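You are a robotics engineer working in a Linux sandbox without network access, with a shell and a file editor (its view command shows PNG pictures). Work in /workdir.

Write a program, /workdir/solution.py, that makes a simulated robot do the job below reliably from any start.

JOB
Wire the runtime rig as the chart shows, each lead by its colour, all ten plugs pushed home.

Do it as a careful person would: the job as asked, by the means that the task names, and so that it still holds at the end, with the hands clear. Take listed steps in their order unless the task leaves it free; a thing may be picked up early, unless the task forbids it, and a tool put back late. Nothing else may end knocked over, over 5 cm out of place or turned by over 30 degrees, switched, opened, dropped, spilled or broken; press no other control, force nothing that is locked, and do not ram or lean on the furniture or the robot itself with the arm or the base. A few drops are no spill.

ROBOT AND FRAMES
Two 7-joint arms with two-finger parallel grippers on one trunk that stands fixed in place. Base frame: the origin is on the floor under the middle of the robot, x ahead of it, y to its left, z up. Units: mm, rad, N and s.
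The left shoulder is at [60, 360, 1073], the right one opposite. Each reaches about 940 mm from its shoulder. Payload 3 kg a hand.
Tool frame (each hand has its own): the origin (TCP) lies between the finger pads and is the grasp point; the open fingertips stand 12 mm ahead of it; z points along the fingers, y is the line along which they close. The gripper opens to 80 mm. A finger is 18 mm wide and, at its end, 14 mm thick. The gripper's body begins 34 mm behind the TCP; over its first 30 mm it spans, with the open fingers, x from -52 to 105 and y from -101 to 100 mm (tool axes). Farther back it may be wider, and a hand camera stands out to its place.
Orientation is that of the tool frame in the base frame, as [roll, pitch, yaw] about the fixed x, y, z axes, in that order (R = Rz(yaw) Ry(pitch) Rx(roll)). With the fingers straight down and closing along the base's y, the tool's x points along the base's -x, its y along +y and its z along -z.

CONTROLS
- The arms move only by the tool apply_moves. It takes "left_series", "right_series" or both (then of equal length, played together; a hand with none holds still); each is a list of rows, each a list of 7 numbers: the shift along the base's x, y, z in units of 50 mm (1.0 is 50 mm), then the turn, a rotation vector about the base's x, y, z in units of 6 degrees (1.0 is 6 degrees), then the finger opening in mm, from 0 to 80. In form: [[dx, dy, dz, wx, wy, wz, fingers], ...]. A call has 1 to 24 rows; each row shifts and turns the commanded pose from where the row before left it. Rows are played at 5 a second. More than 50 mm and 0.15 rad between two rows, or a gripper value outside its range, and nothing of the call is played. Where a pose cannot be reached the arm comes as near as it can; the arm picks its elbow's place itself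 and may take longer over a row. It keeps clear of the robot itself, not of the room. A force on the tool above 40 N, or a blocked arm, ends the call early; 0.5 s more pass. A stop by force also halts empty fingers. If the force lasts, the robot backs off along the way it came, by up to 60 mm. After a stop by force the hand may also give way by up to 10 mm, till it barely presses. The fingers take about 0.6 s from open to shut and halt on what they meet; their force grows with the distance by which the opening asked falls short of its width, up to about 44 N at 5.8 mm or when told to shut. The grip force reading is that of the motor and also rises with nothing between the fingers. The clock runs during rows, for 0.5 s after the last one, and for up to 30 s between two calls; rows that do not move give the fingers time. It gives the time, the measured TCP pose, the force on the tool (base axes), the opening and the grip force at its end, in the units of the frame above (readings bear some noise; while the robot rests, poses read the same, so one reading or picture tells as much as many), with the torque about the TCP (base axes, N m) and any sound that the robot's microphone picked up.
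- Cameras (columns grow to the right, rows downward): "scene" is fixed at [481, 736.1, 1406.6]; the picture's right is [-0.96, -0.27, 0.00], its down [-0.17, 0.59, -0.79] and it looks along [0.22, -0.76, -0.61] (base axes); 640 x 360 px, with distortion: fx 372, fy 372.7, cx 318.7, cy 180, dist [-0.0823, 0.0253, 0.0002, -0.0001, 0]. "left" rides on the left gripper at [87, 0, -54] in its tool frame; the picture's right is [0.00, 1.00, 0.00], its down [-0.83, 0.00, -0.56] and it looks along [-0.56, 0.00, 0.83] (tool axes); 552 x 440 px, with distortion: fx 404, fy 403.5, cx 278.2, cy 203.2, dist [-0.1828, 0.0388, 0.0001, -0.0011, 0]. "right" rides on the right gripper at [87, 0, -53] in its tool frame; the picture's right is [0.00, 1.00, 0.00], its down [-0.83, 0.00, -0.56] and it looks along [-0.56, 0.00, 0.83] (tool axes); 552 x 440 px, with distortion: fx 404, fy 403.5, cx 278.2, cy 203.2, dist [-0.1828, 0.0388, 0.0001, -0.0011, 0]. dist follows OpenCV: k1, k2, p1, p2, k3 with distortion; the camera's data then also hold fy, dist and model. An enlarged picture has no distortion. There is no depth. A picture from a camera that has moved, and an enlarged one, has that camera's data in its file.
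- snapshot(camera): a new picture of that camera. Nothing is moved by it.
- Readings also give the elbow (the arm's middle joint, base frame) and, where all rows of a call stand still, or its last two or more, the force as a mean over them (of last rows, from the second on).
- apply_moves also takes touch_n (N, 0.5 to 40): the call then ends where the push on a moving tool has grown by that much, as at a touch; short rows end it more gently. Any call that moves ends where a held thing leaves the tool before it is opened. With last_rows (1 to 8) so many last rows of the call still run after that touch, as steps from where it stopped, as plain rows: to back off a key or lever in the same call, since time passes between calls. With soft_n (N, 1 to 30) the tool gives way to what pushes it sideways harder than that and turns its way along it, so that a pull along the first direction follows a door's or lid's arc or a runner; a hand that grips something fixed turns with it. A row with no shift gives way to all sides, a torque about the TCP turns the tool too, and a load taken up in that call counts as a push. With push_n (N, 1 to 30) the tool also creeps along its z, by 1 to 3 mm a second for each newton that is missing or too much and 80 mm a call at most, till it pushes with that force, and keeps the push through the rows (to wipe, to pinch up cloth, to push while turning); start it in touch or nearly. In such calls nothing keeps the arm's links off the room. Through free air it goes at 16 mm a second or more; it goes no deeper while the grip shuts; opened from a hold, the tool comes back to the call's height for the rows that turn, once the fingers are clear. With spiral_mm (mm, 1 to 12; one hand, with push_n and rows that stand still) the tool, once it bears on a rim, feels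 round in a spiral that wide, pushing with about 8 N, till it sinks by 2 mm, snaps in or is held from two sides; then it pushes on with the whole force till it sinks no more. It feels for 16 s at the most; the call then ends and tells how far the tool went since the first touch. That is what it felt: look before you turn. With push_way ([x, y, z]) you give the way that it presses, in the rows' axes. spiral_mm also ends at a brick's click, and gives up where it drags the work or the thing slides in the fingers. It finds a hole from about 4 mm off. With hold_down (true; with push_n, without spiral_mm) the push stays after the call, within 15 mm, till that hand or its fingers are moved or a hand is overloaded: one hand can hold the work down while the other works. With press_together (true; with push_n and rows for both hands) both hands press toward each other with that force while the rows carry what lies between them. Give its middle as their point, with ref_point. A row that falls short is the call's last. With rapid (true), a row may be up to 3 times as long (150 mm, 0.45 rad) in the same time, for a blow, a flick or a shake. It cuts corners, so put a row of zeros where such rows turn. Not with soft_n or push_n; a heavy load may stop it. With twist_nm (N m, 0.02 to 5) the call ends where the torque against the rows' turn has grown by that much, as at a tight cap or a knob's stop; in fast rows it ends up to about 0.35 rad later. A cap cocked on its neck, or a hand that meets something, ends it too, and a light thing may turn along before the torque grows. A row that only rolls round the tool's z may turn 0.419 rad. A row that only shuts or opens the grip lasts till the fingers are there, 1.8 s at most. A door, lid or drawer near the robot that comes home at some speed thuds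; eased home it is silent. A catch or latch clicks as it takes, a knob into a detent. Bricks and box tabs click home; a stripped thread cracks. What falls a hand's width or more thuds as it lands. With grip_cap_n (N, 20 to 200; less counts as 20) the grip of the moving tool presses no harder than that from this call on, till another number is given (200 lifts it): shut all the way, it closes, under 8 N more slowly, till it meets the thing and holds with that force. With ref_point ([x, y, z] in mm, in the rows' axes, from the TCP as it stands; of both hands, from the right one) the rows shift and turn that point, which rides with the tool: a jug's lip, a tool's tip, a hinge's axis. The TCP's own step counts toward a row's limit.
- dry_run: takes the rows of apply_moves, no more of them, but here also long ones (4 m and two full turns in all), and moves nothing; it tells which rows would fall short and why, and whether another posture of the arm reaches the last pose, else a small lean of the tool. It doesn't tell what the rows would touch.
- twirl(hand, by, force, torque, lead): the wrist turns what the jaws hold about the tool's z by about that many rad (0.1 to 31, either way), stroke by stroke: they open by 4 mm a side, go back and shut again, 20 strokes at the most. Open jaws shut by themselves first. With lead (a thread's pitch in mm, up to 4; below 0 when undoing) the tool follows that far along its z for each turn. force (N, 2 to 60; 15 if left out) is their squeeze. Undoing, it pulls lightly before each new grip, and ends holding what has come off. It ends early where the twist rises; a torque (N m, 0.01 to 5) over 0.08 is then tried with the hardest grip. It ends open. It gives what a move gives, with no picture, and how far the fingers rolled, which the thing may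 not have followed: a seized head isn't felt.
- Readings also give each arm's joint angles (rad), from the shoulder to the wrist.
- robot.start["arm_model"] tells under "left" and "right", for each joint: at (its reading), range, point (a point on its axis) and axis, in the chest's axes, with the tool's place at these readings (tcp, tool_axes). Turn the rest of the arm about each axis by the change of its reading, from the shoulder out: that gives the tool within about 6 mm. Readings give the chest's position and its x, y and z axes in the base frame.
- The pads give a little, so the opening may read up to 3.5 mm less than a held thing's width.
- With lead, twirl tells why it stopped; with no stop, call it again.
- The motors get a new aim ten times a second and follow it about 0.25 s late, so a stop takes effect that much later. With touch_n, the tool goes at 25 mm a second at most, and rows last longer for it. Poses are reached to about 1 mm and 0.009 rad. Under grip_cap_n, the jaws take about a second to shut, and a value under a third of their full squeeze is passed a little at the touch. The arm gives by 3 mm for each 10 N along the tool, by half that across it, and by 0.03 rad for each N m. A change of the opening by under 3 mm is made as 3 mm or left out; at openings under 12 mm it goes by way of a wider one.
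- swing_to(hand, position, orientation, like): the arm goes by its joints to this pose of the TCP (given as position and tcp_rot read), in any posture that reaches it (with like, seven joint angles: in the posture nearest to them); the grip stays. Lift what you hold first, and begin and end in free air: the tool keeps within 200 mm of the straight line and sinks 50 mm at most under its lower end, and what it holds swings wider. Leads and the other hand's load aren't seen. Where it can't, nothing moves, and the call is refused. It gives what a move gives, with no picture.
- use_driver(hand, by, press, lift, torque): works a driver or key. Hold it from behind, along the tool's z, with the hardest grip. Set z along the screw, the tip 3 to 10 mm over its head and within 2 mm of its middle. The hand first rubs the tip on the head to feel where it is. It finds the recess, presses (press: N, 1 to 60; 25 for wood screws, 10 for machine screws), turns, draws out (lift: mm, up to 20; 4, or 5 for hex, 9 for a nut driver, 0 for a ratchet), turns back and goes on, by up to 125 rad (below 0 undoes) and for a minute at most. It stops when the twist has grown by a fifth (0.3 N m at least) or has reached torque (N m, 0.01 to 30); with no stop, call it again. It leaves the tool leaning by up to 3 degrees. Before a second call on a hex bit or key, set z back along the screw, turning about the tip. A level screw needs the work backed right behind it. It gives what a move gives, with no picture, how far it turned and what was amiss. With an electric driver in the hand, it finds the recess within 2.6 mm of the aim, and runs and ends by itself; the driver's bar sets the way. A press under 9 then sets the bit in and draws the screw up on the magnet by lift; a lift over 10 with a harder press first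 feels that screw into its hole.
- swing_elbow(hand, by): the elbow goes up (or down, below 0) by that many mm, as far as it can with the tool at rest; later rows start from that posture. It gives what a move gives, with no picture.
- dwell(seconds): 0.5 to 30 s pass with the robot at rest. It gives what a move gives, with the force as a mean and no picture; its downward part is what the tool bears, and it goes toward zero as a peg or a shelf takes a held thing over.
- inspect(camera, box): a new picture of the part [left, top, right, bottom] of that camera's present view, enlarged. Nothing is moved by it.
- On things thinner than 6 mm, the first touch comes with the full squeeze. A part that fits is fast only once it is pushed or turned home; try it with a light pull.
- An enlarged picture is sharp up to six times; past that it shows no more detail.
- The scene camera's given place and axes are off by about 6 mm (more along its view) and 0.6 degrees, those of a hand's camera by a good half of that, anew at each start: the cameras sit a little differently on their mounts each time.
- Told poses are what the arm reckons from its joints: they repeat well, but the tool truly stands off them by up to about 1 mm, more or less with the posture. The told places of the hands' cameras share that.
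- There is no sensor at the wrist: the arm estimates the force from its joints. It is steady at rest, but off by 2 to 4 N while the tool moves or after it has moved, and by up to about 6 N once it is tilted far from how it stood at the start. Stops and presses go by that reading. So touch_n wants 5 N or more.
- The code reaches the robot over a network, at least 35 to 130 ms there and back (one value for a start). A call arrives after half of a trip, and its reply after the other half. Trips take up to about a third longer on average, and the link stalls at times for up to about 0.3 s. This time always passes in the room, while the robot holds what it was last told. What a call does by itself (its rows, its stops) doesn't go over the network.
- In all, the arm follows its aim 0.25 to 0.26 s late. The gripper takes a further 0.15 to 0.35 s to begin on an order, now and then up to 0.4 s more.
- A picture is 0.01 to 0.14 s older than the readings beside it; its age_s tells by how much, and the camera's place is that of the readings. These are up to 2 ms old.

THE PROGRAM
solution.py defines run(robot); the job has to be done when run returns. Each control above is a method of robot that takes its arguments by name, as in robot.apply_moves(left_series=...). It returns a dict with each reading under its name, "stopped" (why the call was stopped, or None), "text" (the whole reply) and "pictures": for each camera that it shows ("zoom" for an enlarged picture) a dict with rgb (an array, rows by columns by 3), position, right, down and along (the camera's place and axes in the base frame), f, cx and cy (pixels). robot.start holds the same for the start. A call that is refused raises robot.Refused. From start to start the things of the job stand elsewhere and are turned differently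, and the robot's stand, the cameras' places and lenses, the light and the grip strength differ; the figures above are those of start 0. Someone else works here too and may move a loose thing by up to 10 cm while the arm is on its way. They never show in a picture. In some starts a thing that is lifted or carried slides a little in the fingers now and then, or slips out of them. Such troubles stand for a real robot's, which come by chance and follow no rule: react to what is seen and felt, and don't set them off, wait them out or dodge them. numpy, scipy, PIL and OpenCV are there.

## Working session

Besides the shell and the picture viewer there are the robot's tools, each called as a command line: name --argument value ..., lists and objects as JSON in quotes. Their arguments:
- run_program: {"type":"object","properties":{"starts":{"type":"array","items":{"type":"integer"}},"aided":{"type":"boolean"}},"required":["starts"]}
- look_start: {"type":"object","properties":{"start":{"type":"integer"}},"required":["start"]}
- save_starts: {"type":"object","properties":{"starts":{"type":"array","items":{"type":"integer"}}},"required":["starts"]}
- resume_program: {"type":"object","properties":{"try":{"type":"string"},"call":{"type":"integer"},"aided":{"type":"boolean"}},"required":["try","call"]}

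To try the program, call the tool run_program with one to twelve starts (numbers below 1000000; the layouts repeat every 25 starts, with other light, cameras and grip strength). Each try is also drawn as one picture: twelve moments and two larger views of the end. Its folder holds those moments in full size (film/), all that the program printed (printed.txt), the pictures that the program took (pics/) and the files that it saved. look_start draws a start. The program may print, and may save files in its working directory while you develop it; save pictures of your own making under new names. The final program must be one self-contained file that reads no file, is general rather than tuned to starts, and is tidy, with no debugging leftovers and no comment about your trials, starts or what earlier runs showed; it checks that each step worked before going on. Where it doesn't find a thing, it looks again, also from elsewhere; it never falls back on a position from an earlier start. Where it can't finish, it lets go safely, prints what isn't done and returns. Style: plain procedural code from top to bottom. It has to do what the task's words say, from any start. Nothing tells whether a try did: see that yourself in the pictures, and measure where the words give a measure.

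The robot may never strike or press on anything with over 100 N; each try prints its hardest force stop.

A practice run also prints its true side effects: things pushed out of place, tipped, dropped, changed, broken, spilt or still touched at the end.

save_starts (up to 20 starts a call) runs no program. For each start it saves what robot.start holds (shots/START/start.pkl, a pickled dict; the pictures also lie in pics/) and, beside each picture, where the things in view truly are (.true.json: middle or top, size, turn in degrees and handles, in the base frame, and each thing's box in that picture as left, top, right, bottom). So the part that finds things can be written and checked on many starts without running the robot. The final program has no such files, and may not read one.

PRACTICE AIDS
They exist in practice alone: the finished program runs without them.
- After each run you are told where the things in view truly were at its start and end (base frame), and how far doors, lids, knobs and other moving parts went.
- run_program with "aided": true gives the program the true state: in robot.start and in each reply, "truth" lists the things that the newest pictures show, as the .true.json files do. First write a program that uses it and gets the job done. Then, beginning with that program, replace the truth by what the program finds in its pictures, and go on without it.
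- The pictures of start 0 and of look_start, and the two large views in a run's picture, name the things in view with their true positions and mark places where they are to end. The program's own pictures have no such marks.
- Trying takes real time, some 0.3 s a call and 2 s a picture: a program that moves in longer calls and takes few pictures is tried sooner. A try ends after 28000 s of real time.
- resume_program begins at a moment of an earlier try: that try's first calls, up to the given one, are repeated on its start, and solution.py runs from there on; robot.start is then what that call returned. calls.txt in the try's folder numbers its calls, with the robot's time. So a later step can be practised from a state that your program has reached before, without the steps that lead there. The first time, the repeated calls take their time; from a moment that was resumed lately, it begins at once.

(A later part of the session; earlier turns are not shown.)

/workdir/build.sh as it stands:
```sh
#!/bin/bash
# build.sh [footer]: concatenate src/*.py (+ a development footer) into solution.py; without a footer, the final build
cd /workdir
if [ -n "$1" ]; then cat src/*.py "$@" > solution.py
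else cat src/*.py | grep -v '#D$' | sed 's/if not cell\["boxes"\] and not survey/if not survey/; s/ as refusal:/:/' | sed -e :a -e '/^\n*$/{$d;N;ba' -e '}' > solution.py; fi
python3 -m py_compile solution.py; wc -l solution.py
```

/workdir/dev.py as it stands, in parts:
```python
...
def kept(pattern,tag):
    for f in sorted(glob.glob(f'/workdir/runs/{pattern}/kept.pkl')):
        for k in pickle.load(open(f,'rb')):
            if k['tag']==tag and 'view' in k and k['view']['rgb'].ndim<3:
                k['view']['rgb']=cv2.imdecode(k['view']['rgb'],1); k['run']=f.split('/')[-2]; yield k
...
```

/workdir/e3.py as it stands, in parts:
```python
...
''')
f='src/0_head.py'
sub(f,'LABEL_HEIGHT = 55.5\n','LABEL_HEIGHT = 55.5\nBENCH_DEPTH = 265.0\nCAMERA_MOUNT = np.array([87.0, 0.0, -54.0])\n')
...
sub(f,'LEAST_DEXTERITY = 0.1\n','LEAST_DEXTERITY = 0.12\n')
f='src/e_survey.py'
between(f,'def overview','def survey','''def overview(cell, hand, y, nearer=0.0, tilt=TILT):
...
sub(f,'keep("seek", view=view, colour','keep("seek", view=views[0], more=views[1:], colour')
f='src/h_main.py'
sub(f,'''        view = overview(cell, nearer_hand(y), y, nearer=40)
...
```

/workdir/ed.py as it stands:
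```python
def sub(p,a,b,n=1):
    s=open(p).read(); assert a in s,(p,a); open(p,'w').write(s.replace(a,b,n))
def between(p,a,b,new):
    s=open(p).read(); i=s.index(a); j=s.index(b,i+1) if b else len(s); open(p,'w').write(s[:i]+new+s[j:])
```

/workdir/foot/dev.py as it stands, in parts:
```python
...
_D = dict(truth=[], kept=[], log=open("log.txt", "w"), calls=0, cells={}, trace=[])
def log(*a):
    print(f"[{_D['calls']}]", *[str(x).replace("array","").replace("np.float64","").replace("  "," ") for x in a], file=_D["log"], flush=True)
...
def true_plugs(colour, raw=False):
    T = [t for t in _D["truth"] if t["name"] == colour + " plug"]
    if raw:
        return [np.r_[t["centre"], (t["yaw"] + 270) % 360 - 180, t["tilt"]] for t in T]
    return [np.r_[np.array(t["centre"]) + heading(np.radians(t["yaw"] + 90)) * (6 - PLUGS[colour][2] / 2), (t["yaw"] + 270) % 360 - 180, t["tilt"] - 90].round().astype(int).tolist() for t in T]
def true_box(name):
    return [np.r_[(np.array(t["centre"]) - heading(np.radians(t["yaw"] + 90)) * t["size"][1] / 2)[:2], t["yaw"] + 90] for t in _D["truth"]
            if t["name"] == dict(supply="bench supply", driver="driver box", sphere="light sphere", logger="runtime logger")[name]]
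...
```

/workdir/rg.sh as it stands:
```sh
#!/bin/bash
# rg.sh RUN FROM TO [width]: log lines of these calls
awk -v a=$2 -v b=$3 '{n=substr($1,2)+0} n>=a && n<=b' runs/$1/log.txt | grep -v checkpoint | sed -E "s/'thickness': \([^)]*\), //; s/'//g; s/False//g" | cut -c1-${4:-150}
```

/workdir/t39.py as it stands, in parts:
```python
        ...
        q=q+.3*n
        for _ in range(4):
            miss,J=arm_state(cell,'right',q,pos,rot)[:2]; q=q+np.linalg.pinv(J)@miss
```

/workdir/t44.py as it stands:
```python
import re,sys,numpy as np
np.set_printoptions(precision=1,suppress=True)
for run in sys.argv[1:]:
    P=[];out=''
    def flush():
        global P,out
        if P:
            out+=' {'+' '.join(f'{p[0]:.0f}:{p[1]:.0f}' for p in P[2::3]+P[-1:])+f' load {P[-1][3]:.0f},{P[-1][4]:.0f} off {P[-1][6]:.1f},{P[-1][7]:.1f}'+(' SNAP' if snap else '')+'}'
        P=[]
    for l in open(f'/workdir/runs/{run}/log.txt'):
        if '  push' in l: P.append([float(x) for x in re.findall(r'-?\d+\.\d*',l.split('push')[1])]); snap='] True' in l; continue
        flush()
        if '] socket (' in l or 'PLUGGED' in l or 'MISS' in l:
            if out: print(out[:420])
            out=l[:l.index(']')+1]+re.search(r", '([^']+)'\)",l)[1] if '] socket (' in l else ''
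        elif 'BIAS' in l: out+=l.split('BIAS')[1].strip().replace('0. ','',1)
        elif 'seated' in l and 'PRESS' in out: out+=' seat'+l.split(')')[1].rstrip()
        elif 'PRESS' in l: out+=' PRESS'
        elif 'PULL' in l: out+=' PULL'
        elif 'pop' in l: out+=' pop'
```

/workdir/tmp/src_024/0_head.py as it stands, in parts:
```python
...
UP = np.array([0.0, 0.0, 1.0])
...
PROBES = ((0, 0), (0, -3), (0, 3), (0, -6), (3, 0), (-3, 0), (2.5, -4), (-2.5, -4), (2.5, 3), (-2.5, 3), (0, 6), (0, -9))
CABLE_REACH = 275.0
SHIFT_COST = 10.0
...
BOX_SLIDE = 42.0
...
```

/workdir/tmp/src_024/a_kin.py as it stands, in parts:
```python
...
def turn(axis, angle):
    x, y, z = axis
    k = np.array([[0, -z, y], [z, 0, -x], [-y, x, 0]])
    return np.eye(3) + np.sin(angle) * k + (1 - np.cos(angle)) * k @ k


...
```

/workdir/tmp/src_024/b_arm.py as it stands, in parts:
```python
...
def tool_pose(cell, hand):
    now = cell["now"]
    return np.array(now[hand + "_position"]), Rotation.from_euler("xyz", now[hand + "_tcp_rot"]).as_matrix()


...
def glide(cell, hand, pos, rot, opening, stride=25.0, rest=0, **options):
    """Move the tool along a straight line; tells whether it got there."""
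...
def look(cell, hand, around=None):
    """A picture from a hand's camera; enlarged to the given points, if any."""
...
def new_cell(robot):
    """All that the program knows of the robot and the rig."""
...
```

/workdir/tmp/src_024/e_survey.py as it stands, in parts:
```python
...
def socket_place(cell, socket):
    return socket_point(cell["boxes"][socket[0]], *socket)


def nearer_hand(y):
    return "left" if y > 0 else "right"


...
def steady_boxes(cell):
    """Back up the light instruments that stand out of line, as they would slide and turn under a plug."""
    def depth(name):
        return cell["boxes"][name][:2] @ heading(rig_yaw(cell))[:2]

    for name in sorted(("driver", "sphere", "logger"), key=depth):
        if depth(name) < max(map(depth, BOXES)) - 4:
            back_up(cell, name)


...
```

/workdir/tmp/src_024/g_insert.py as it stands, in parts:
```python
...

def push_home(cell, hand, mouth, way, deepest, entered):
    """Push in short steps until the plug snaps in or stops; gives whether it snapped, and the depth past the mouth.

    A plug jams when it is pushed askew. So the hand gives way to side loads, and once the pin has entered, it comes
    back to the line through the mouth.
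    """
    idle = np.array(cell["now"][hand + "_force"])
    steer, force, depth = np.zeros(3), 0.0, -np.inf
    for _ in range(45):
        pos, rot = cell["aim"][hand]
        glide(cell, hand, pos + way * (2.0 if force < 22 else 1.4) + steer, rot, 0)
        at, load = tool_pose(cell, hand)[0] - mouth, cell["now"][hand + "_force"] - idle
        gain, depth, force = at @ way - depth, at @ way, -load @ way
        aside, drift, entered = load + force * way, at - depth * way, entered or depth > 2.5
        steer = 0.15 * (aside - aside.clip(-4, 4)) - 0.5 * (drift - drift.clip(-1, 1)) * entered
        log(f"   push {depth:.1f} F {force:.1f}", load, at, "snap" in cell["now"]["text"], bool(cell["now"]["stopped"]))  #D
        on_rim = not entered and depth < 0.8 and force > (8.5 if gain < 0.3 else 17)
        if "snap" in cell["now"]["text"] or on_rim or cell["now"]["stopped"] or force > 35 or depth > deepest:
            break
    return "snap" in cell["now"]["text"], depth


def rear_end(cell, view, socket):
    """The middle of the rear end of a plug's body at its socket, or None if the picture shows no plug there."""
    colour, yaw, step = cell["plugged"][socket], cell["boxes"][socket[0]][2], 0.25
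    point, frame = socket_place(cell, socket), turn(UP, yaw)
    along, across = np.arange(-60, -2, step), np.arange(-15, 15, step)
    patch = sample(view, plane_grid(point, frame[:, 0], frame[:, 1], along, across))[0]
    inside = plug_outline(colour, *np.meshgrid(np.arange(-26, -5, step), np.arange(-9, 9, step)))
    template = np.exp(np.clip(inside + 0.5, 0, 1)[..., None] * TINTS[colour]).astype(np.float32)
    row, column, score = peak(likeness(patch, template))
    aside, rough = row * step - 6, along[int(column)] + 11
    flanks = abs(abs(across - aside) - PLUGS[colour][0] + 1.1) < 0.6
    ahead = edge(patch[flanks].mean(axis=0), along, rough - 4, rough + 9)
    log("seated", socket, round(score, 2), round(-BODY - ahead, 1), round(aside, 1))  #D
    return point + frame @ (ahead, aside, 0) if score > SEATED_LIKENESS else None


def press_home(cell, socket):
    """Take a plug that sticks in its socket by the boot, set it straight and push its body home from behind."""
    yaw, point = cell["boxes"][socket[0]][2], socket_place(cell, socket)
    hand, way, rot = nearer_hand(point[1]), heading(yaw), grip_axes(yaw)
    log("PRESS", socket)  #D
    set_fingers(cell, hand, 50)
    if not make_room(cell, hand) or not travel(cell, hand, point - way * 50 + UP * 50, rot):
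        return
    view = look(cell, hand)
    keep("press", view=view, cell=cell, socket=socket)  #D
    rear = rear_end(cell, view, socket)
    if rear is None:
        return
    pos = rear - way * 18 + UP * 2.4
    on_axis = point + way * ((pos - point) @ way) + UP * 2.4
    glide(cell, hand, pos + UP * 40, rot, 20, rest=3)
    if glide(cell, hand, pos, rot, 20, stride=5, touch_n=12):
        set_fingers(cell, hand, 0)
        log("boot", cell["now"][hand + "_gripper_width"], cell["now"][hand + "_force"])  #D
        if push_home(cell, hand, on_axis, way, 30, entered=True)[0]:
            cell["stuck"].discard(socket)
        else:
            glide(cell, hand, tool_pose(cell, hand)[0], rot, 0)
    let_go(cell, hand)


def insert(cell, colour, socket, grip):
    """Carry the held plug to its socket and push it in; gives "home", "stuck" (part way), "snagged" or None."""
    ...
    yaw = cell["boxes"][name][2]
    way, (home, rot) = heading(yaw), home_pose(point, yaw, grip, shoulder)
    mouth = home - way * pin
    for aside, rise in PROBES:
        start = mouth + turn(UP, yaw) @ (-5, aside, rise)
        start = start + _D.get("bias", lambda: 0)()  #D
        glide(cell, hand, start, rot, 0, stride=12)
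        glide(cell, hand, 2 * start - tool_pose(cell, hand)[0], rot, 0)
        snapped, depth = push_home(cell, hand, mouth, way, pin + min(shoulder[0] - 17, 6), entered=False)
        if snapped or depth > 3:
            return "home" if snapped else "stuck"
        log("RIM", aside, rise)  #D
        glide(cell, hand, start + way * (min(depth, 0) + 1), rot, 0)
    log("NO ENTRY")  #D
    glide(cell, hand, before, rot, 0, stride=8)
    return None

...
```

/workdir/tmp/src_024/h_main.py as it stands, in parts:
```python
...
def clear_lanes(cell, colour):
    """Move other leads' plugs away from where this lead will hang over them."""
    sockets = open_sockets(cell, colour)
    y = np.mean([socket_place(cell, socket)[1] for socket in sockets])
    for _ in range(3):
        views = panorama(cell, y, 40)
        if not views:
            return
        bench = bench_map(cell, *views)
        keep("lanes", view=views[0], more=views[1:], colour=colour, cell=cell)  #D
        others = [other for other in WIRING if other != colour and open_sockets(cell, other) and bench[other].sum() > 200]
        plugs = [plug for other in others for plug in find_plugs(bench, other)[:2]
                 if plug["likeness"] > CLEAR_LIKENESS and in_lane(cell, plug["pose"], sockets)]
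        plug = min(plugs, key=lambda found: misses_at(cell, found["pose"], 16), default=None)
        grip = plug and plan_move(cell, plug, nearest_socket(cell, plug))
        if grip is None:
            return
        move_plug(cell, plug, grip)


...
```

```bash
cd /workdir && ./rg.sh 024_start201 305 412 150;  ./rg.sh 024_start201 655 672 150; cat km2.py
```

```text
[306] SWEEP [((132.62783926210363), 12), ((139.79709129370275), 8), ((143.78411972257743), -44)]
[313] down [ 0.4 -0.1 0.5] [0.2, 2.8, -1.4] 
[315] shut 0.0 [0.4, 2.6, -1.5] 0.6
[316] dragged [-62.2 -0.9  1. ] 
[319] MISS
[320] !! heard: thud
[323] seek yellow -100 [[555.3, -74.4, -140.5, 62.9]] true []
[327] seek yellow -10 [[555.0, -75.3, -143.0, 57.9]] true []
[331] seek yellow -190 [[555.2, -73.0, -136.3, 58.3], [610.1, -19.8, 29.2, 53.5]] true []
[335] seek yellow -100 [[555.7, -74.6, -141.2, 65.6]] true []
[335] plan yellow (driver, LED OUT) 0.0 [[555.7, -74.6, -141.2, 65.6]] None
[335] SHIFT yellow [[555.7, -74.6, -141.2, 65.6]] {tilt: 0.0, back: 4.0, skew: 0.0, opening: 24.5, cost: 4.26, hand: right, aim: [603.0, -53.0, 753.0]
[338] close [[557.1, -72.6, -141.4, 57.6]] true []
[338] replan {tilt: 0.0, back: 4.0, skew: 0.0, opening: 24.5, cost: 5.06, hand: right, aim: [603.0, -53.0, 753.0]}
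[341] down [-0.5 -0.1 0. ] [0.5, 0.6, -0.4] 
[343] shut 11.5 [0.5, 0.5, -0.5] 0.0
[346] foreign 0.0 [np.int32(2), np.int32(11)]
[355] seek yellow -75 [[579.1, -56.6, -72.0, 85.3]] true []
[355] plan yellow (driver, LED OUT) 0.0 [[579.1, -56.6, -72.0, 85.3]] {tilt: 0.56, back: 20.0, skew: 0.0, opening: 18.5, cost: 3.8, roll: 0.0, hand: r
[358] close [[578.7, -55.8, -72.2, 85.6], [604.3, -9.1, 20.2, 61.2]] true []
[358] replan {tilt: 0.56, back: 23.0, skew: 0.0, opening: 18.5, cost: 5.85, roll: 0.0, hand: right}
[361] down [ 0.3 -0.4 2.2] [-1.0, -0.9, 5.5] 
[363] shut 11.1 [0.8, -0.2, 4.8] 2.1
[366] foreign 0.0 [np.int32(5)]
[369] foreign 0.0 [np.int32(3)]
[370] shoulder [ 19.9 -0.9 -12. ] true []
[370] socket (driver, LED OUT) [728.1 -92.3 782. ] [726.8 -38.3  1.4] [] force [-0.3, -0.7, -0.8]
[373]   push -3.9 F 4.4 [-4.4 -0.4 0.4] [-3.9 0.1 0.1]  
[374]   push -3.9 F 9.6 [-9.6 -1.7 1.6] [-3.9 0.2 0.1]  
[374] RIM 0 0
[378]   push -3.9 F -0.2 [ 0.2 -0.2 0.7] [-3.9 0.1 -2.7]  
[379]   push -2.4 F 2.1 [-2.1 -1.5 -0.5] [-2.4 0.1 -2.8]  
[380]   push -0.9 F 3.5 [-3.5 -0.8 -0.2] [-0.9 -0.1 -2.5]  
[381]   push 0.0 F 5.5 [-5.5 -1.3 0.1] [ 0.  0. -2.7]  
[382]   push 1.0 F 9.8 [-9.7 -2.7 0. ] [ 1.  0.1 -2.6]  
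[383]   push 2.7 F 10.4 [-10.3 -4.6  0.1] [ 2.7 -0.1 -2.8]  
[384]   push 5.5 F 7.9 [-7.8 -3.6 -1.7] [ 5.5 -0.4 -2.9]  
[385]   push 7.0 F 7.5 [-7.4 -4.6 -2.1] [ 7. -0.6 -2.5]  
[386]   push 9.9 F 7.2 [-7.1 -3.3 -0.5] [ 9.9 -0.8 -1.6]  
[387]   push 11.9 F 5.8 [-5.7 -2.1 -0.8] [11.9 -0.8 -1.3]  
[389] left [0.4, 1.0, -1.7]
[391] lettering driver [734.4 -38.4  4.5] 0.83 []
[391] seated (driver, IN +) 0.84 1.4 -0.6
[391] seated (driver, IN -) 0.79 1.1 -0.2
[391] seated (driver, LED OUT) 0.72 4.2 2.0
[391] PRESS (driver, LED OUT)
[394] seated (driver, LED OUT) 0.85 4.5 1.5
[397] boot 2.2 [-0.7, 3.0, 2.0]
[398]   push 0.2 F 2.8 [-2.7 -1.5 0.4] [0. 2. 0.5]  
[399]   push 0.3 F 6.7 [-6.6 -1.1 -1. ] [0.1 2. 0.5]  
[400]   push 0.8 F 12.2 [-12.1 -1.9 -0.7] [0.6 2.1 0.4]  
[401]   push 0.9 F 15.9 [-15.8 -2.2  0.2] [0.7 2.4 0.1]  
[402]   push 1.2 F 20.2 [-20.1 -2.3  0.5] [ 1.  2.8 -0.6]  
[403]   push 1.2 F 21.4 [-21.3 -1.7 -0.5] [ 1.  2.8 -0.6]  
[404]   push 1.4 F 25.4 [-25.4 -1.4 -0.2] [ 1.2 2.8 -0.7]  
[405]   push 1.5 F 29.2 [-29.2 -1.5 -0.6] [ 1.3 2.6 -0.8]  
[406]   push 1.7 F 31.0 [-31.  -1.4 -0.1] [ 1.5 2.4 -1.2]  
[407]   push 2.0 F 33.6 [-33.6 -1.6 -1. ] [ 1.8 2.4 -1.2]  
[408]   push 2.4 F 37.3 [-37.3 -2.1 -1.1] [ 2.2 2.3 -1.8]  
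[411] PLUGGED yellow (driver, LED OUT) 521.4
[655] seated (driver, LED OUT) 0.86 5.7 0.4
[658] boot 2.2 [-2.4, 0.9, 0.8]
[659]   push -0.6 F 4.9 [-4.8 -1.1 0.2] [-0.7 1.6 0.3]  
[660]   push -0.6 F 9.2 [-9.1 -1.3 -0.2] [-0.7 1.6 0.3]  
[661]   push -0.5 F 13.0 [-12.9 -2.2 -0.3] [-0.6 2.1 -0.1]  
[662]   push -0.4 F 16.8 [-16.7 -1.8 -0.4] [-0.5 2.2 -0.5]  
[663]   push -0.2 F 21.3 [-21.2 -1.7 -0.7] [-0.4 2.3 -0.7]  
[664]   push -0.2 F 25.5 [-25.4 -1.8 -0.6] [-0.4 2.5 -1.3]  
[665]   push 0.1 F 28.8 [-28.7 -2.6 -1.2] [-0.1 2.6 -1.4]  
[666]   push 0.3 F 30.6 [-30.6 -1.6 -1.2] [ 0.2 2. -1.5]  
[667]   push 0.6 F 33.8 [-33.7 -2.8 -1.3] [ 0.5 2. -2. ]  
[668]   push 0.9 F 34.7 [-34.7 -2.  -1.8] [ 0.8 2. -1.8]  
[669] !! STOP apply_moves stopped in row 1 (right hand): the force on the tool passed its limit at 40 N (the readings are from after the stop); th
[669]   push 0.2 F 1.1 [-0.8 -3.3 0.8] [-0.  2.3 -1.9]  True
# km2.py COLS SCALE RUN:call[:tag] ... -> montage (nearest kept view) in tmp/a.png
import sys; from dev import *
cols,scale=int(sys.argv[1]),float(sys.argv[2]); ims=[]; KK={}; run=None
for a in sys.argv[3:]:
    if 'start' in a: run=a; KK[run]=pickle.load(open(f'/workdir/runs/{run}/kept.pkl','rb')); continue
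    c,_,tag=a.partition(':')
    k=min((k for k in KK[run] if not tag or k['tag']==tag),key=lambda k:abs(k['call']-int(c)))
    im=cv2.resize(cv2.imdecode(k['view']['rgb'],1),(int(552*scale),int(440*scale)),interpolation=cv2.INTER_AREA)
    cv2.putText(im,f"{run.split('start')[1]}: {k['call']} {k['tag']}",(4,14),0,.5,(255,255,0),1); ims.append(im)
while len(ims)%cols: ims.append(ims[0]*0)
save('/workdir/tmp/a.png',np.vstack([np.hstack(ims[i:i+cols]) for i in range(0,len(ims),cols)]))
```

```bash
cd /workdir && python3 km2.py 3 0.85 024_start200 311:hand 335:press 529:press 024_start201 370:hand 394:press 714:press
```

```text
(no output)
```

View /workdir/tmp/a.png

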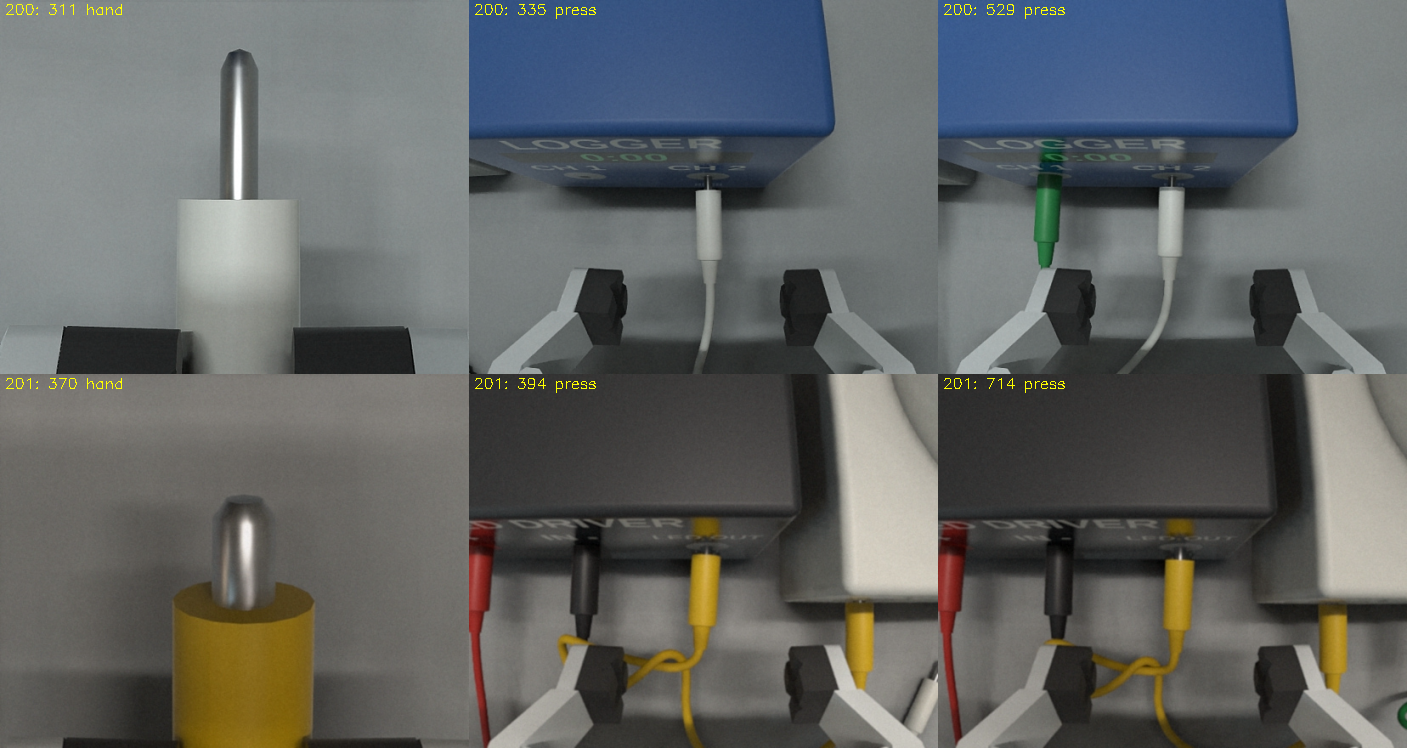

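```bash
cd /workdir && ./rg.sh 024_start200 504 513 130; ./rg.sh 024_start200 529 542 130; python3 t44.py 024_start200 024_start201 024_start203 024_start205| cut -c1-330; ./rg.sh 024_start201 10 16 400
```

```text
[504] boot 5.1 [-2.4, -0.6, 1.4]
[505]   push -0.6 F 6.9 [-6.9 -0.1 1. ] [-0.6 0.7 0.6]  
[506]   push -0.6 F 12.2 [-12.2 -0.9  1.6] [-0.6 0.7 0.5]  
[507]   push -0.5 F 17.9 [-17.9 -1.9  2.9] [-0.5 0.7 0. ]  
[508]   push -0.2 F 22.5 [-22.5 -2.8  3.5] [-0.2 0.6 -0.7]  
[509]   push -0.2 F 26.1 [-26.1 -3.4  3.2] [-0.2 0.7 -0.7]  
[510]   push -0.2 F 30.2 [-30.2 -3.9  4. ] [-0.2 0.7 -0.7]  
[511]   push -0.2 F 33.6 [-33.6 -4.2  4.4] [-0.2 0.7 -0.7]  
[512] !! STOP apply_moves stopped in row 1 (right hand): the force on the tool passed its limit at 40 N (the readings are from aft
[512]   push -0.3 F 4.5 [-4.5 -0.3 3.3] [-0.3 0.6 -0.3]  True
[529] seated (logger, CH 2) 0.84 5.8 1.7
[532] boot 5.4 [-1.3, 0.1, 2.3]
[533]   push -0.5 F 6.3 [-6.3 -1.5 1.2] [-0.5 2.2 -0.1]  
[534]   push -0.5 F 11.1 [-11.1 -1.1  1.9] [-0.5 2.1 -0.2]  
[535]   push -0.4 F 16.0 [-16.  -0.5  2.4] [-0.4 1.9 -0.6]  
[536]   push 0.0 F 20.0 [-20.  -1.9  1.5] [-0.  1.9 -0.6]  
[537]   push 0.9 F 24.0 [-24.  -2.2  1.9] [ 0.9 1.4 -0.9]  
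[538]   push 0.9 F 27.3 [-27.3 -1.6  3.1] [ 0.9 1.2 -0.9]  
[539]   push 0.9 F 30.9 [-30.9 -1.5  3.7] [ 0.9 1.2 -1. ]  
[540]   push 4.9 F 26.5 [-26.5 -1.4  4.1] [ 4.9 1. -0.1] True 
[96]IN + {1:1 6:5 8:14 12:15 load 4,-0 off -0.2,0.4 SNAP}
[130]OUT + {1:0 6:4 9:11 13:11 load -0,1 off 2.3,0.4 SNAP}
[168]IN - {1:-0 4:7 8:15 13:18 13:18 load 3,4 off -0.9,0.0 SNAP}
[204]OUT - {0:1 6:6 8:15 13:17 13:17 load -2,1 off 2.6,-0.1 SNAP}
[243]LED OUT {0:4 3:13 7:12 load 4,-0 off -0.3,0.4 SNAP}
[275]LED {1:3 3:11 8:14 8:14 load -3,2 off 0.5,0.0 SNAP}
[311]CH 2 {0:2 4:10 10:10 16:10 18:11 load -5,-0 off -0.9,-1.0} PRESS seat 0.85 7.1 -2.0 {2:10 8:14 12:18 14:26 14:36 14:36 load -6,5 off -2.6,0.4}
[378]TEMP {1:0 6:6 11:10 11:10 load -1,1 off 0.2,0.3 SNAP}
[415]LUX {1:0 6:3 10:8 12:8 load -6,3 off -0.1,0.2 SNAP}
[452]CH 1 {1:0 6:4 10:9 12:8 load 2,1 off -0.3,-0.1 SNAP}
[91]IN + {2:-0 6:2 10:9 14:13 14:13 load 4,2 off -0.6,0.1 SNAP}
[126]OUT + {2:1 7:3 11:9 13:9 load 3,1 off 0.8,0.2 SNAP}
[164]IN - {2:1 5:6 9:13 10:21 14:21 load -5,2 off 0.4,-0.8 SNAP}
[202]OUT - {1:1 6:3 10:10 13:11 load 4,1 off 0.7,0.0 SNAP}
[241]LED {1:2 4:11 8:11 load -3,-2 off -0.2,-0.1 SNAP}
[370]LED OUT {-4:10 load -2,2 off 0.2,0.1} {-1:4 3:10 10:7 12:6 load -2,-1 off -0.8,-1.3} PRESS seat 0.85 4.5 1.5 {1:12 1:21 2:31 2:37 load -2,-1 off 2.3,-1.8}
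[434]CH 2 {1:2 6:7 10:14 12:14 load 1,3 off -0.0,0.3 SNAP}
[467]TEMP {1:-1 5:4 8:14 12:12 load -3,3 off 0.5,0.0 SNAP}
[505]CH 1 {0:-0 5:4 7:15 12:17 12:17 load -1,-1 off 0.0,-0.2 SNAP}
[631]LUX {1:-2 6:3 8:12 13:13 load -2,-0 off 0.9,0.2 SNAP}
[116]IN + {1:-1 6:6 9:12 11:21 16:22 16:22 load 4,2 off -0.4,-0.4 SNAP}
[154]OUT + {1:2 6:4 10:10 14:10 load 2,0 off -0.2,0.2 SNAP}
[192]IN - {1:-0 5:6 10:10 12:15 15:14 load 2,0 off -1.1,-0.3 SNAP}
[228]OUT - {-0:-0 4:6 9:9 10:18 15:20 load 4,4 off -0.7,-0.6 SNAP}
[270]LED {-0:1 3:9 8:13 8:13 load -2,2 off -0.1,0.0 SNAP}
[302]LED OUT {1:3 4:10 7:12 load -4,1 off -0.3,0.2 SNAP}
[337]CH 2 {0:2 5:7 7:16 10:14 load -4,1 off 0.5,-0.5 SNAP}
[410]TEMP {1:2 6:6 7:16 12:14 load -3,0 off 0.1,-0.1 SNAP}
[448]CH 1 {1:0 5:6 9:10 10:20 13:26 18:27 18:26 load 2,2 off 1.9,-0.1} PRESS seat 0.91 4.5 -1.8 {0:14 2:20 3:26 load -4,3 off 0.1,-0.3 SNAP}
[588]LUX {1:0 6:4 9:10 11:11 load -4,2 off 0.4,0.2 SNAP}
[82]IN + {1:2 4:9 9:12 10:24 14:25 18:16 load -0,-1 off -0.4,-0.1 SNAP}
[121]OUT + {1:-0 6:4 9:12 10:23 14:21 load 2,3 off 1.3,-0.7 SNAP}
[162]IN - {1:2 7:5 10:12 13:13 load 1,1 off 0.1,0.6 SNAP}
[211]OUT - {1:1 4:7 9:13 13:15 13:15 load -2,-2 off 0.9,-0.1 SNAP}
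[251]LED {0:2 4:8 8:10 load -2,2 off 0.0,0.0 SNAP}
[283]LED OUT {0:4 3:12 8:15 8:15 load 1,3 off -0.4,-0.8 SNAP}
[340]CH 2 {1:2 6:5 10:9 12:8 load -1,1 off 0.0,-0.1 SNAP}
[376]TEMP {0:2 5:6 7:16 11:16 load -5,1 off 0.6,0.0 SNAP}
[425]LUX {1:0 5:4 8:13 12:18 12:18 load -5,0 off 0.5,-0.2 SNAP}
[491]CH 1 {1:1 6:4 8:14 14:16 14:16 load 0,1 off 1.4,-0.3 SNAP}
[14] calibrated 33 0.41 {supply: ([728.3, 133.3,  4.3]), driver: ([734.6, -31.3, -1.9]), sphere: ([ 738.3, -216.9,  0. ]), logger: ([ 712.5, -387.1,  2.1])}
```

```bash
cd /workdir && cat > tmp/e1.py <<'EOF'
import sys; sys.path.insert(0,'/workdir')
from ed import sub, between
between('src/g_insert.py','def push_home','def rear_end','''def push_home(cell, hand, mouth, way, slack, entered):
    """Push in short steps until the plug snaps in or stops; gives whether it snapped, and the depth past the mouth.

    A plug jams when it is pushed askew. So the hand gives way to side loads, keeps to the line through the mouth once
    the pin has entered, and wiggles where it stalls. A light push may go far, as an instrument slides up to the riser;
    a hard one goes by slack at most, as the plug may be sliding in the fingers.
    """
    idle = np.array(cell["now"][hand + "_force"])
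    steer, wiggle, force, depth, stalls = np.zeros(3), np.zeros(3), 0.0, (tool_pose(cell, hand)[0] - mouth) @ way, 0
    for _ in range(70):
        pos, rot = cell["aim"][hand]
        glide(cell, hand, pos + way * np.interp(force, (17, 22, 30, 36), (2, 1, 0.7, -0.7)) + steer, rot, 0)
        at, load = tool_pose(cell, hand)[0] - mouth, cell["now"][hand + "_force"] - idle
        gain, depth, force = at @ way - depth, at @ way, -load @ way
        aside, drift, entered = load + force * way, at - depth * way - wiggle, entered or depth > 2.5
        steer = 0.15 * (aside - aside.clip(-4, 4)) - 0.5 * (drift - drift.clip(-1, 1)) * entered
        slack -= gain * (force > HARD_PUSH)
        if entered and force > HARD_PUSH and gain < 0.6:
            stalls += 1
            last, wiggle = wiggle, turn(way, 1.1 * (stalls - 1)) @ UP * min(1 + 0.2 * stalls, 3.5)
            steer += wiggle - last
        log(f"   push {depth:.1f} F {force:.1f}", load, at, "snap" in cell["now"]["text"], bool(cell["now"]["stopped"]), stalls)  #D
        on_rim = not entered and depth < 0.8 and force > (8.5 if gain < 0.3 else 17)
        if "snap" in cell["now"]["text"] or cell["now"]["stopped"] or on_rim or slack < 0 or stalls > 24 or depth > BOX_SLIDE:
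            break
    return "snap" in cell["now"]["text"], depth


''')
sub('src/g_insert.py','push_home(cell, hand, on_axis, way, 30, entered=True)','push_home(cell, hand, on_axis, way, 16, entered=True)')
sub('src/g_insert.py','pin + min(shoulder[0] - 17, 6), entered=False','min(shoulder[0] - 12, 11), entered=False')
sub('src/0_head.py','CABLE_REACH =','HARD_PUSH = 19.0\nCABLE_REACH =')
EOF
python3 tmp/e1.py; cat > foot/x3.py <<'EOF'

# resume anywhere: the cell of a kept picture, then one job
def _run(robot):
    cell = new_cell(robot)
    K = _pk.load(open(f"/workdir/runs/{JOB[0]}/kept.pkl", "rb"))
    k = min((k for k in K if "cell" in k), key=lambda k: abs(k["call"] - JOB[1])); _D["calls"] = JOB[1]
    cell = dict(cell, **{a: b for a, b in k["cell"].items() if a != "aim"})
    JOB[2](cell)
_press = press_home
def press_home(cell, socket):
    _press(cell, socket)
    look(cell, nearer_hand(socket_place(cell, socket)[1])); log("true after", true_plugs(cell["plugged"][socket], True))
_rear = rear_end
def rear_end(cell, view, socket):
    log("true", true_plugs(cell["plugged"][socket], True), true_box(socket[0])); return _rear(cell, view, socket)
EOF
echo 'JOB=("024_start200",467,lambda c: review(c,"logger"))' > foot/j.py; ./build.sh foot/dev.py foot/x3.py foot/j.py; grep -n "checkpoint" runs/024_start200/log.txt | tail -8 | tr '\n' ' ';  grep -n "checkpoint" runs/024_start201/log.txt | tr '\n' ' '
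```

```text
1768 solution.py
194:[292] -- checkpoint 241:[356] -- checkpoint 263:[391] -- checkpoint 264:[395] -- checkpoint 289:[429] -- checkpoint 312:[466] -- checkpoint 338:[494] -- checkpoint 365:[522] -- checkpoint 46:[67] -- checkpoint 47:[72] -- checkpoint 73:[107] -- checkpoint 96:[140] -- checkpoint 97:[144] -- checkpoint 125:[182] -- checkpoint 149:[217] -- checkpoint 150:[222] -- checkpoint 172:[253] -- checkpoint 181:[272] -- checkpoint 188:[285] -- checkpoint 196:[300] -- checkpoint 205:[319] -- checkpoint 218:[351] -- checkpoint 262:[411] -- checkpoint 263:[415] -- checkpoint 287:[448] -- checkpoint 311:[482] -- checkpoint 312:[486] -- checkpoint 338:[521] -- checkpoint 347:[536] -- checkpoint 356:[550] -- checkpoint 366:[571] -- checkpoint 375:[591] -- checkpoint 383:[608] -- checkpoint 407:[646] -- checkpoint 437:[675] -- checkpoint 465:[704] -- checkpoint 
```

resume_program --try "024_start200" --call 467 --aided true

```text
start 200: the program ran to its end; ended at 585 s after 24 calls; force stops 1, the hardest at 40 N; side effects: none; picture: runs/025_start200/film.png
truly, at the start (base frame, mm): black lead middle [557.0, 136.0, 744.0]; black plug middle [651.0, 181.0, 746.0], turned -81.0 degrees; black plug middle [658.0, 117.0, 746.0], turned -85.0 degrees; red lead middle [594.0, 327.0, 743.0]; red plug middle [697.0, 339.0, 746.0], turned -102.0 degrees; red plug middle [684.0, 274.0, 746.0], turned -102.0 degrees; yellow lead middle [613.0, 72.0, 743.0]; yellow plug middle [711.0, 52.0, 746.0], turned -120.0 degrees; yellow plug middle [678.0, -5.0, 746.0], turned -122.0 degrees; green lead middle [512.0, -197.0, 742.0]; green plug middle [614.0, -189.0, 746.0], turned -105.0 degrees; green plug middle [597.0, -253.0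, 746.0], turned -105.0 degrees; white lead middle [591.0, -142.0, 743.0]; white plug middle [672.0, -93.0, 746.0], turned -67.0 degrees; white plug middle [698.0, -154.0, 746.0], turned -67.0 degrees; runtime logger middle [825.0, -241.0, 795.0], turned -98.0 degrees
truly, at the end (base frame, mm): black lead middle [679.0, 206.0, 767.0]; black plug middle [749.0, 313.0, 782.0], turned -79.0 degrees; black plug middle [778.0, 121.0, 782.0], turned -90.0 degrees; red lead middle [673.0, 204.0, 765.0]; red plug middle [760.0, 258.0, 782.0], turned -79.0 degrees; red plug middle [778.0, 175.0, 782.0], turned -90.0 degrees; yellow lead middle [682.0, 30.0, 764.0]; yellow plug middle [775.0, 67.0, 782.0], turned -90.0 degrees; yellow plug middle [774.0, -9.0, 782.0], turned -90.0 degrees; green lead middle [687.0, -135.0, 767.0]; green plug middle [778.0, -209.0, 782.0], turned -90.0 degrees; white lead middle [688.0, -181.0, 766.0]; white plug middle [776.0, -117.0, 782.0], turned -89.0 degrees; white plug middle [778.0, -265.0, 782.0], turned -91.0 degrees; runtime logger middle [851.0, -237.0, 795.0], turned -90.0 degrees; light sphere middle [871.0, -63.0, 817.0], turned -90.0 degrees
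```

```bash
cd /workdir && cat runs/025_start200/log.txt | cut -c1-200; echo 'JOB=("024_start201",650,lambda c: review(c,"driver"))' > foot/j.py; ./build.sh foot/dev.py foot/x3.py foot/j.py
```

```text
[469] lettering logger [ 791.7 -235.9  0.1] 0.76 [([ 791., -237.,  0.])]
[469] true [([ 776., -117., 782.,  0.,  90.]), ([ 773., -265., 782.,  -1.,  91.])] [([ 791., -237.,  0.])]
[469] seated ('logger', 'CH 2') 0.94 4.9 -0.0
[469] true [([778., -63., 782.,  0., 90.]), ([ 778., -209., 782.,  -1.,  90.])] [([ 791., -237.,  0.])]
[469] seated ('logger', 'CH 1') 0.8 0.6 -0.6
[469] PRESS ('logger', 'CH 2')
[473] true [([ 776., -117., 782.,  0.,  90.]), ([ 773., -265., 782.,  -1.,  91.])] [([ 791., -237.,  0.])]
[473] seated ('logger', 'CH 2') 0.85 5.7 0.5
[476] boot 5.6 [-0.3, 0.6, 1.4]
[477]   push 0.3 F 3.8 [-3.8 -0.4 0.6] [ 0.3 0.6 -0.1] False False 0
[478]   push 0.3 F 9.7 [-9.7 -2.1 1.7] [ 0.3 0.7 -0.1] False False 0
[479]   push 0.4 F 17.2 [-17.2 -2.6  2. ] [ 0.4 0.8 -0.5] False False 0
[480]   push 0.5 F 20.7 [-20.7 -2.6  1.6] [ 0.5 0.8 -0.5] False False 1
[481]   push 1.3 F 22.5 [-22.5 -2.4  0.9] [1.3 0.7 0. ] False False 1
[482]   push 1.3 F 24.4 [-24.4 -2.6  1.4] [ 1.3 0.7 -0.1] False False 2
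[483]   push 1.5 F 25.7 [-25.7 -1.7  1.8] [ 1.5 0.6 -0.1] False False 3
[484]   push 1.5 F 30.1 [-30.1 -2.  4.3] [ 1.5 0.4 -0.6] False False 4
[485]   push 1.5 F 33.8 [-33.8 -3.6  7.2] [ 1.5 0.4 -0.7] False False 5
[486]   push 1.5 F 32.4 [-32.4 -6.4  3.8] [ 1.5 0.4 -0.6] False False 6
[487]   push 1.6 F 28.0 [-28.  -3.7 -0.2] [1.6 1.1 0.2] False False 7
[488]   push 5.3 F 22.5 [-22.5 -1.8 -0.4] [ 5.3 -0.1 1.4] True False 7
[491] true after [([ 776., -117., 782.,  1.,  90.]), ([ 778., -265., 782.,  -1.,  90.])]
1768 solution.py
```

resume_program --try "024_start201" --call 650 --aided true

```text
start 201: the program ran to its end; ended at 908 s after 29 calls; force stops 0; side effects: none; picture: runs/026_start201/film.png
truly, at the start (base frame, mm): black lead middle [526.0, -21.0, 745.0]; black plug middle [616.0, 37.0, 746.0], turned -76.0 degrees; black plug middle [627.0, -30.0, 746.0], turned -74.0 degrees; red lead middle [526.0, 179.0, 743.0]; red plug middle [628.0, 197.0, 746.0], turned -98.0 degrees; red plug middle [619.0, 132.0, 746.0], turned -98.0 degrees; yellow lead middle [540.0, -101.0, 744.0]; yellow plug middle [638.0, -107.0, 746.0], turned -112.0 degrees; yellow plug middle [619.0, -168.0, 746.0], turned -113.0 degrees; green lead middle [527.0, -385.0, 743.0]; green plug middle [630.0, -386.0, 746.0], turned -110.0 degrees; green plug middle [608.0, -448.0, 746.0], turned -110.0 degrees; white lead middle [563.0, -214.0, 743.0]; white plug middle [665.0, -224.0, 746.0], turned -114.0 degrees; white plug middle [638.0, -284.0, 746.0], turned -114.0 degrees; runtime logger middle [774.0, -385.0, 795.0], turned -88.0 degrees
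truly, at the end (base frame, mm): black lead middle [639.0, 44.0, 767.0]; black plug middle [714.0, 160.0, 782.0], turned -85.0 degrees; black plug middle [723.0, -40.0, 782.0], turned -85.0 degrees; red lead middle [624.0, 54.0, 761.0]; red plug middle [718.0, 105.0, 782.0], turned -86.0 degrees; red plug middle [719.0, 14.0, 782.0], turned -86.0 degrees; yellow lead middle [671.0, -93.0, 771.0]; yellow plug middle [723.0, -93.0, 781.0], turned -83.0 degrees; yellow plug middle [704.0, -164.0, 781.0], turned -85.0 degrees; green lead middle [673.0, -272.0, 768.0]; green plug middle [710.0, -217.0, 782.0], turned -87.0 degrees; green plug middle [727.0, -352.0, 782.0], turned -93.0 degrees; white lead middle [630.0, -341.0, 768.0]; white plug middle [713.0, -271.0, 782.0], turned -87.0 degrees; white plug middle [723.0, -408.0, 782.0], turned -93.0 degrees; driver box middle [795.0, -34.0, 788.0], turned -85.0 degrees
```

```bash
cd /workdir && cat runs/026_start201/log.txt | cut -c1-200
```

```text
[652] lettering driver [734.8 -38.1  4.6] 0.81 [([735.2, -39.2,  5. ])]
[652] true [([718., 105., 782.,  4., 90.]), ([719., 14., 782.,  4., 90.])] [([735.2, -39.2,  5. ])]
[652] seated ('driver', 'IN +') 0.85 1.4 -0.6
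[652] true [([714., 160., 782.,  5., 90.]), ([723., -40., 782.,  5., 91.])] [([735.2, -39.2,  5. ])]
[652] seated ('driver', 'IN -') 0.85 1.1 -0.7
[652] true [([719., -93., 780.,  8., 94.]), ([ 704., -164., 781.,  4.,  92.])] [([735.2, -39.2,  5. ])]
[652] seated ('driver', 'LED OUT') 0.74 5.6 1.5
[652] PRESS ('driver', 'LED OUT')
[655] true [([719., -93., 780.,  8., 94.]), ([ 704., -164., 781.,  4.,  92.])] [([735.2, -39.2,  5. ])]
[655] seated ('driver', 'LED OUT') 0.86 5.9 0.4
[658] boot 4.4 [0.5, 0.2, -0.2]
[659]   push -0.3 F 5.9 [-5.8 -1.9 0.7] [-0.3 0.8 0.2] False False 0
[660]   push -0.2 F 9.8 [-9.7 -1.8 1.5] [-0.3 1.2 0. ] False False 0
[661]   push 0.4 F 11.1 [-11.1 -0.9  1.3] [ 0.2 2.3 -0.2] False False 0
[662]   push 0.4 F 15.0 [-15.  -0.9  1.5] [ 0.2 2.5 -0.5] False False 0
[663]   push 0.5 F 19.4 [-19.4 -0.8  0.5] [ 0.3 2.5 -0.5] False False 1
[664]   push 0.6 F 22.9 [-23.  0.  -0.4] [ 0.4 2.7 -0.5] False False 2
[665]   push 0.7 F 25.3 [-25.4  0.7 -0.3] [ 0.5 2.2 -0.5] False False 3
[666]   push 0.9 F 27.1 [-27.2  0.6  0.3] [ 0.9 0.9 -1.8] False False 4
[667]   push 1.0 F 30.1 [-30.1 -1.  0.5] [ 0.9 1.6 -2.5] False False 5
[668]   push 1.2 F 30.5 [-30.5 -1.7 -0.8] [ 1.  2.8 -2.1] False False 6
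[669]   push 1.0 F 31.6 [-31.6 -0.9 -2.4] [ 0.8 3.1 -0.2] False False 7
[670]   push 1.4 F 31.1 [-31.1 -0.9 -1.2] [1.3 1.6 1.9] False False 8
[671]   push 1.6 F 32.1 [-32.3  1.4 -0.6] [ 1.7 -0.8 1. ] False False 9
[672]   push 2.2 F 34.6 [-34.7 -0.1  3. ] [ 2.3 -0.4 -0.8] False False 9
[673]   push 2.2 F 32.0 [-32.2  0.9  2.2] [ 2.3 -0.6 -1. ] False False 10
[674]   push 2.4 F 33.2 [-33.1 -2.6  3.2] [ 2.4 0.6 -1.9] False False 11
[675]   push 2.4 F 33.0 [-32.8 -3.9 -1.1] [ 2.4 0.6 -1.8] False False 12
[676]   push 4.8 F 25.2 [-25.3  0.4  2.7] [4.8 0.4 4. ] True False 12
[679] true after [([723., -93., 781.,  7., 93.]), ([ 704., -164., 781.,  5.,  92.])]
```

```bash
cd /workdir && cat > tmp/e1.py <<'EOF'
import sys; sys.path.insert(0,'/workdir')
from ed import sub, between
sub('src/g_insert.py','min(1 + 0.2 * stalls, 3.5)','min(1.5 + 0.2 * stalls, 3.5)')
sub('src/e_survey.py','key=depth):','key=depth) * 2:')
sub('src/h_main.py','''    for _ in range(3):
        for colour in ("red"''','''    for _ in range(4):
        for colour in ("red"''')
EOF
python3 tmp/e1.py; ./build.sh foot/dev.py; cp -r src tmp/src_027
```

```text
1752 solution.py
```

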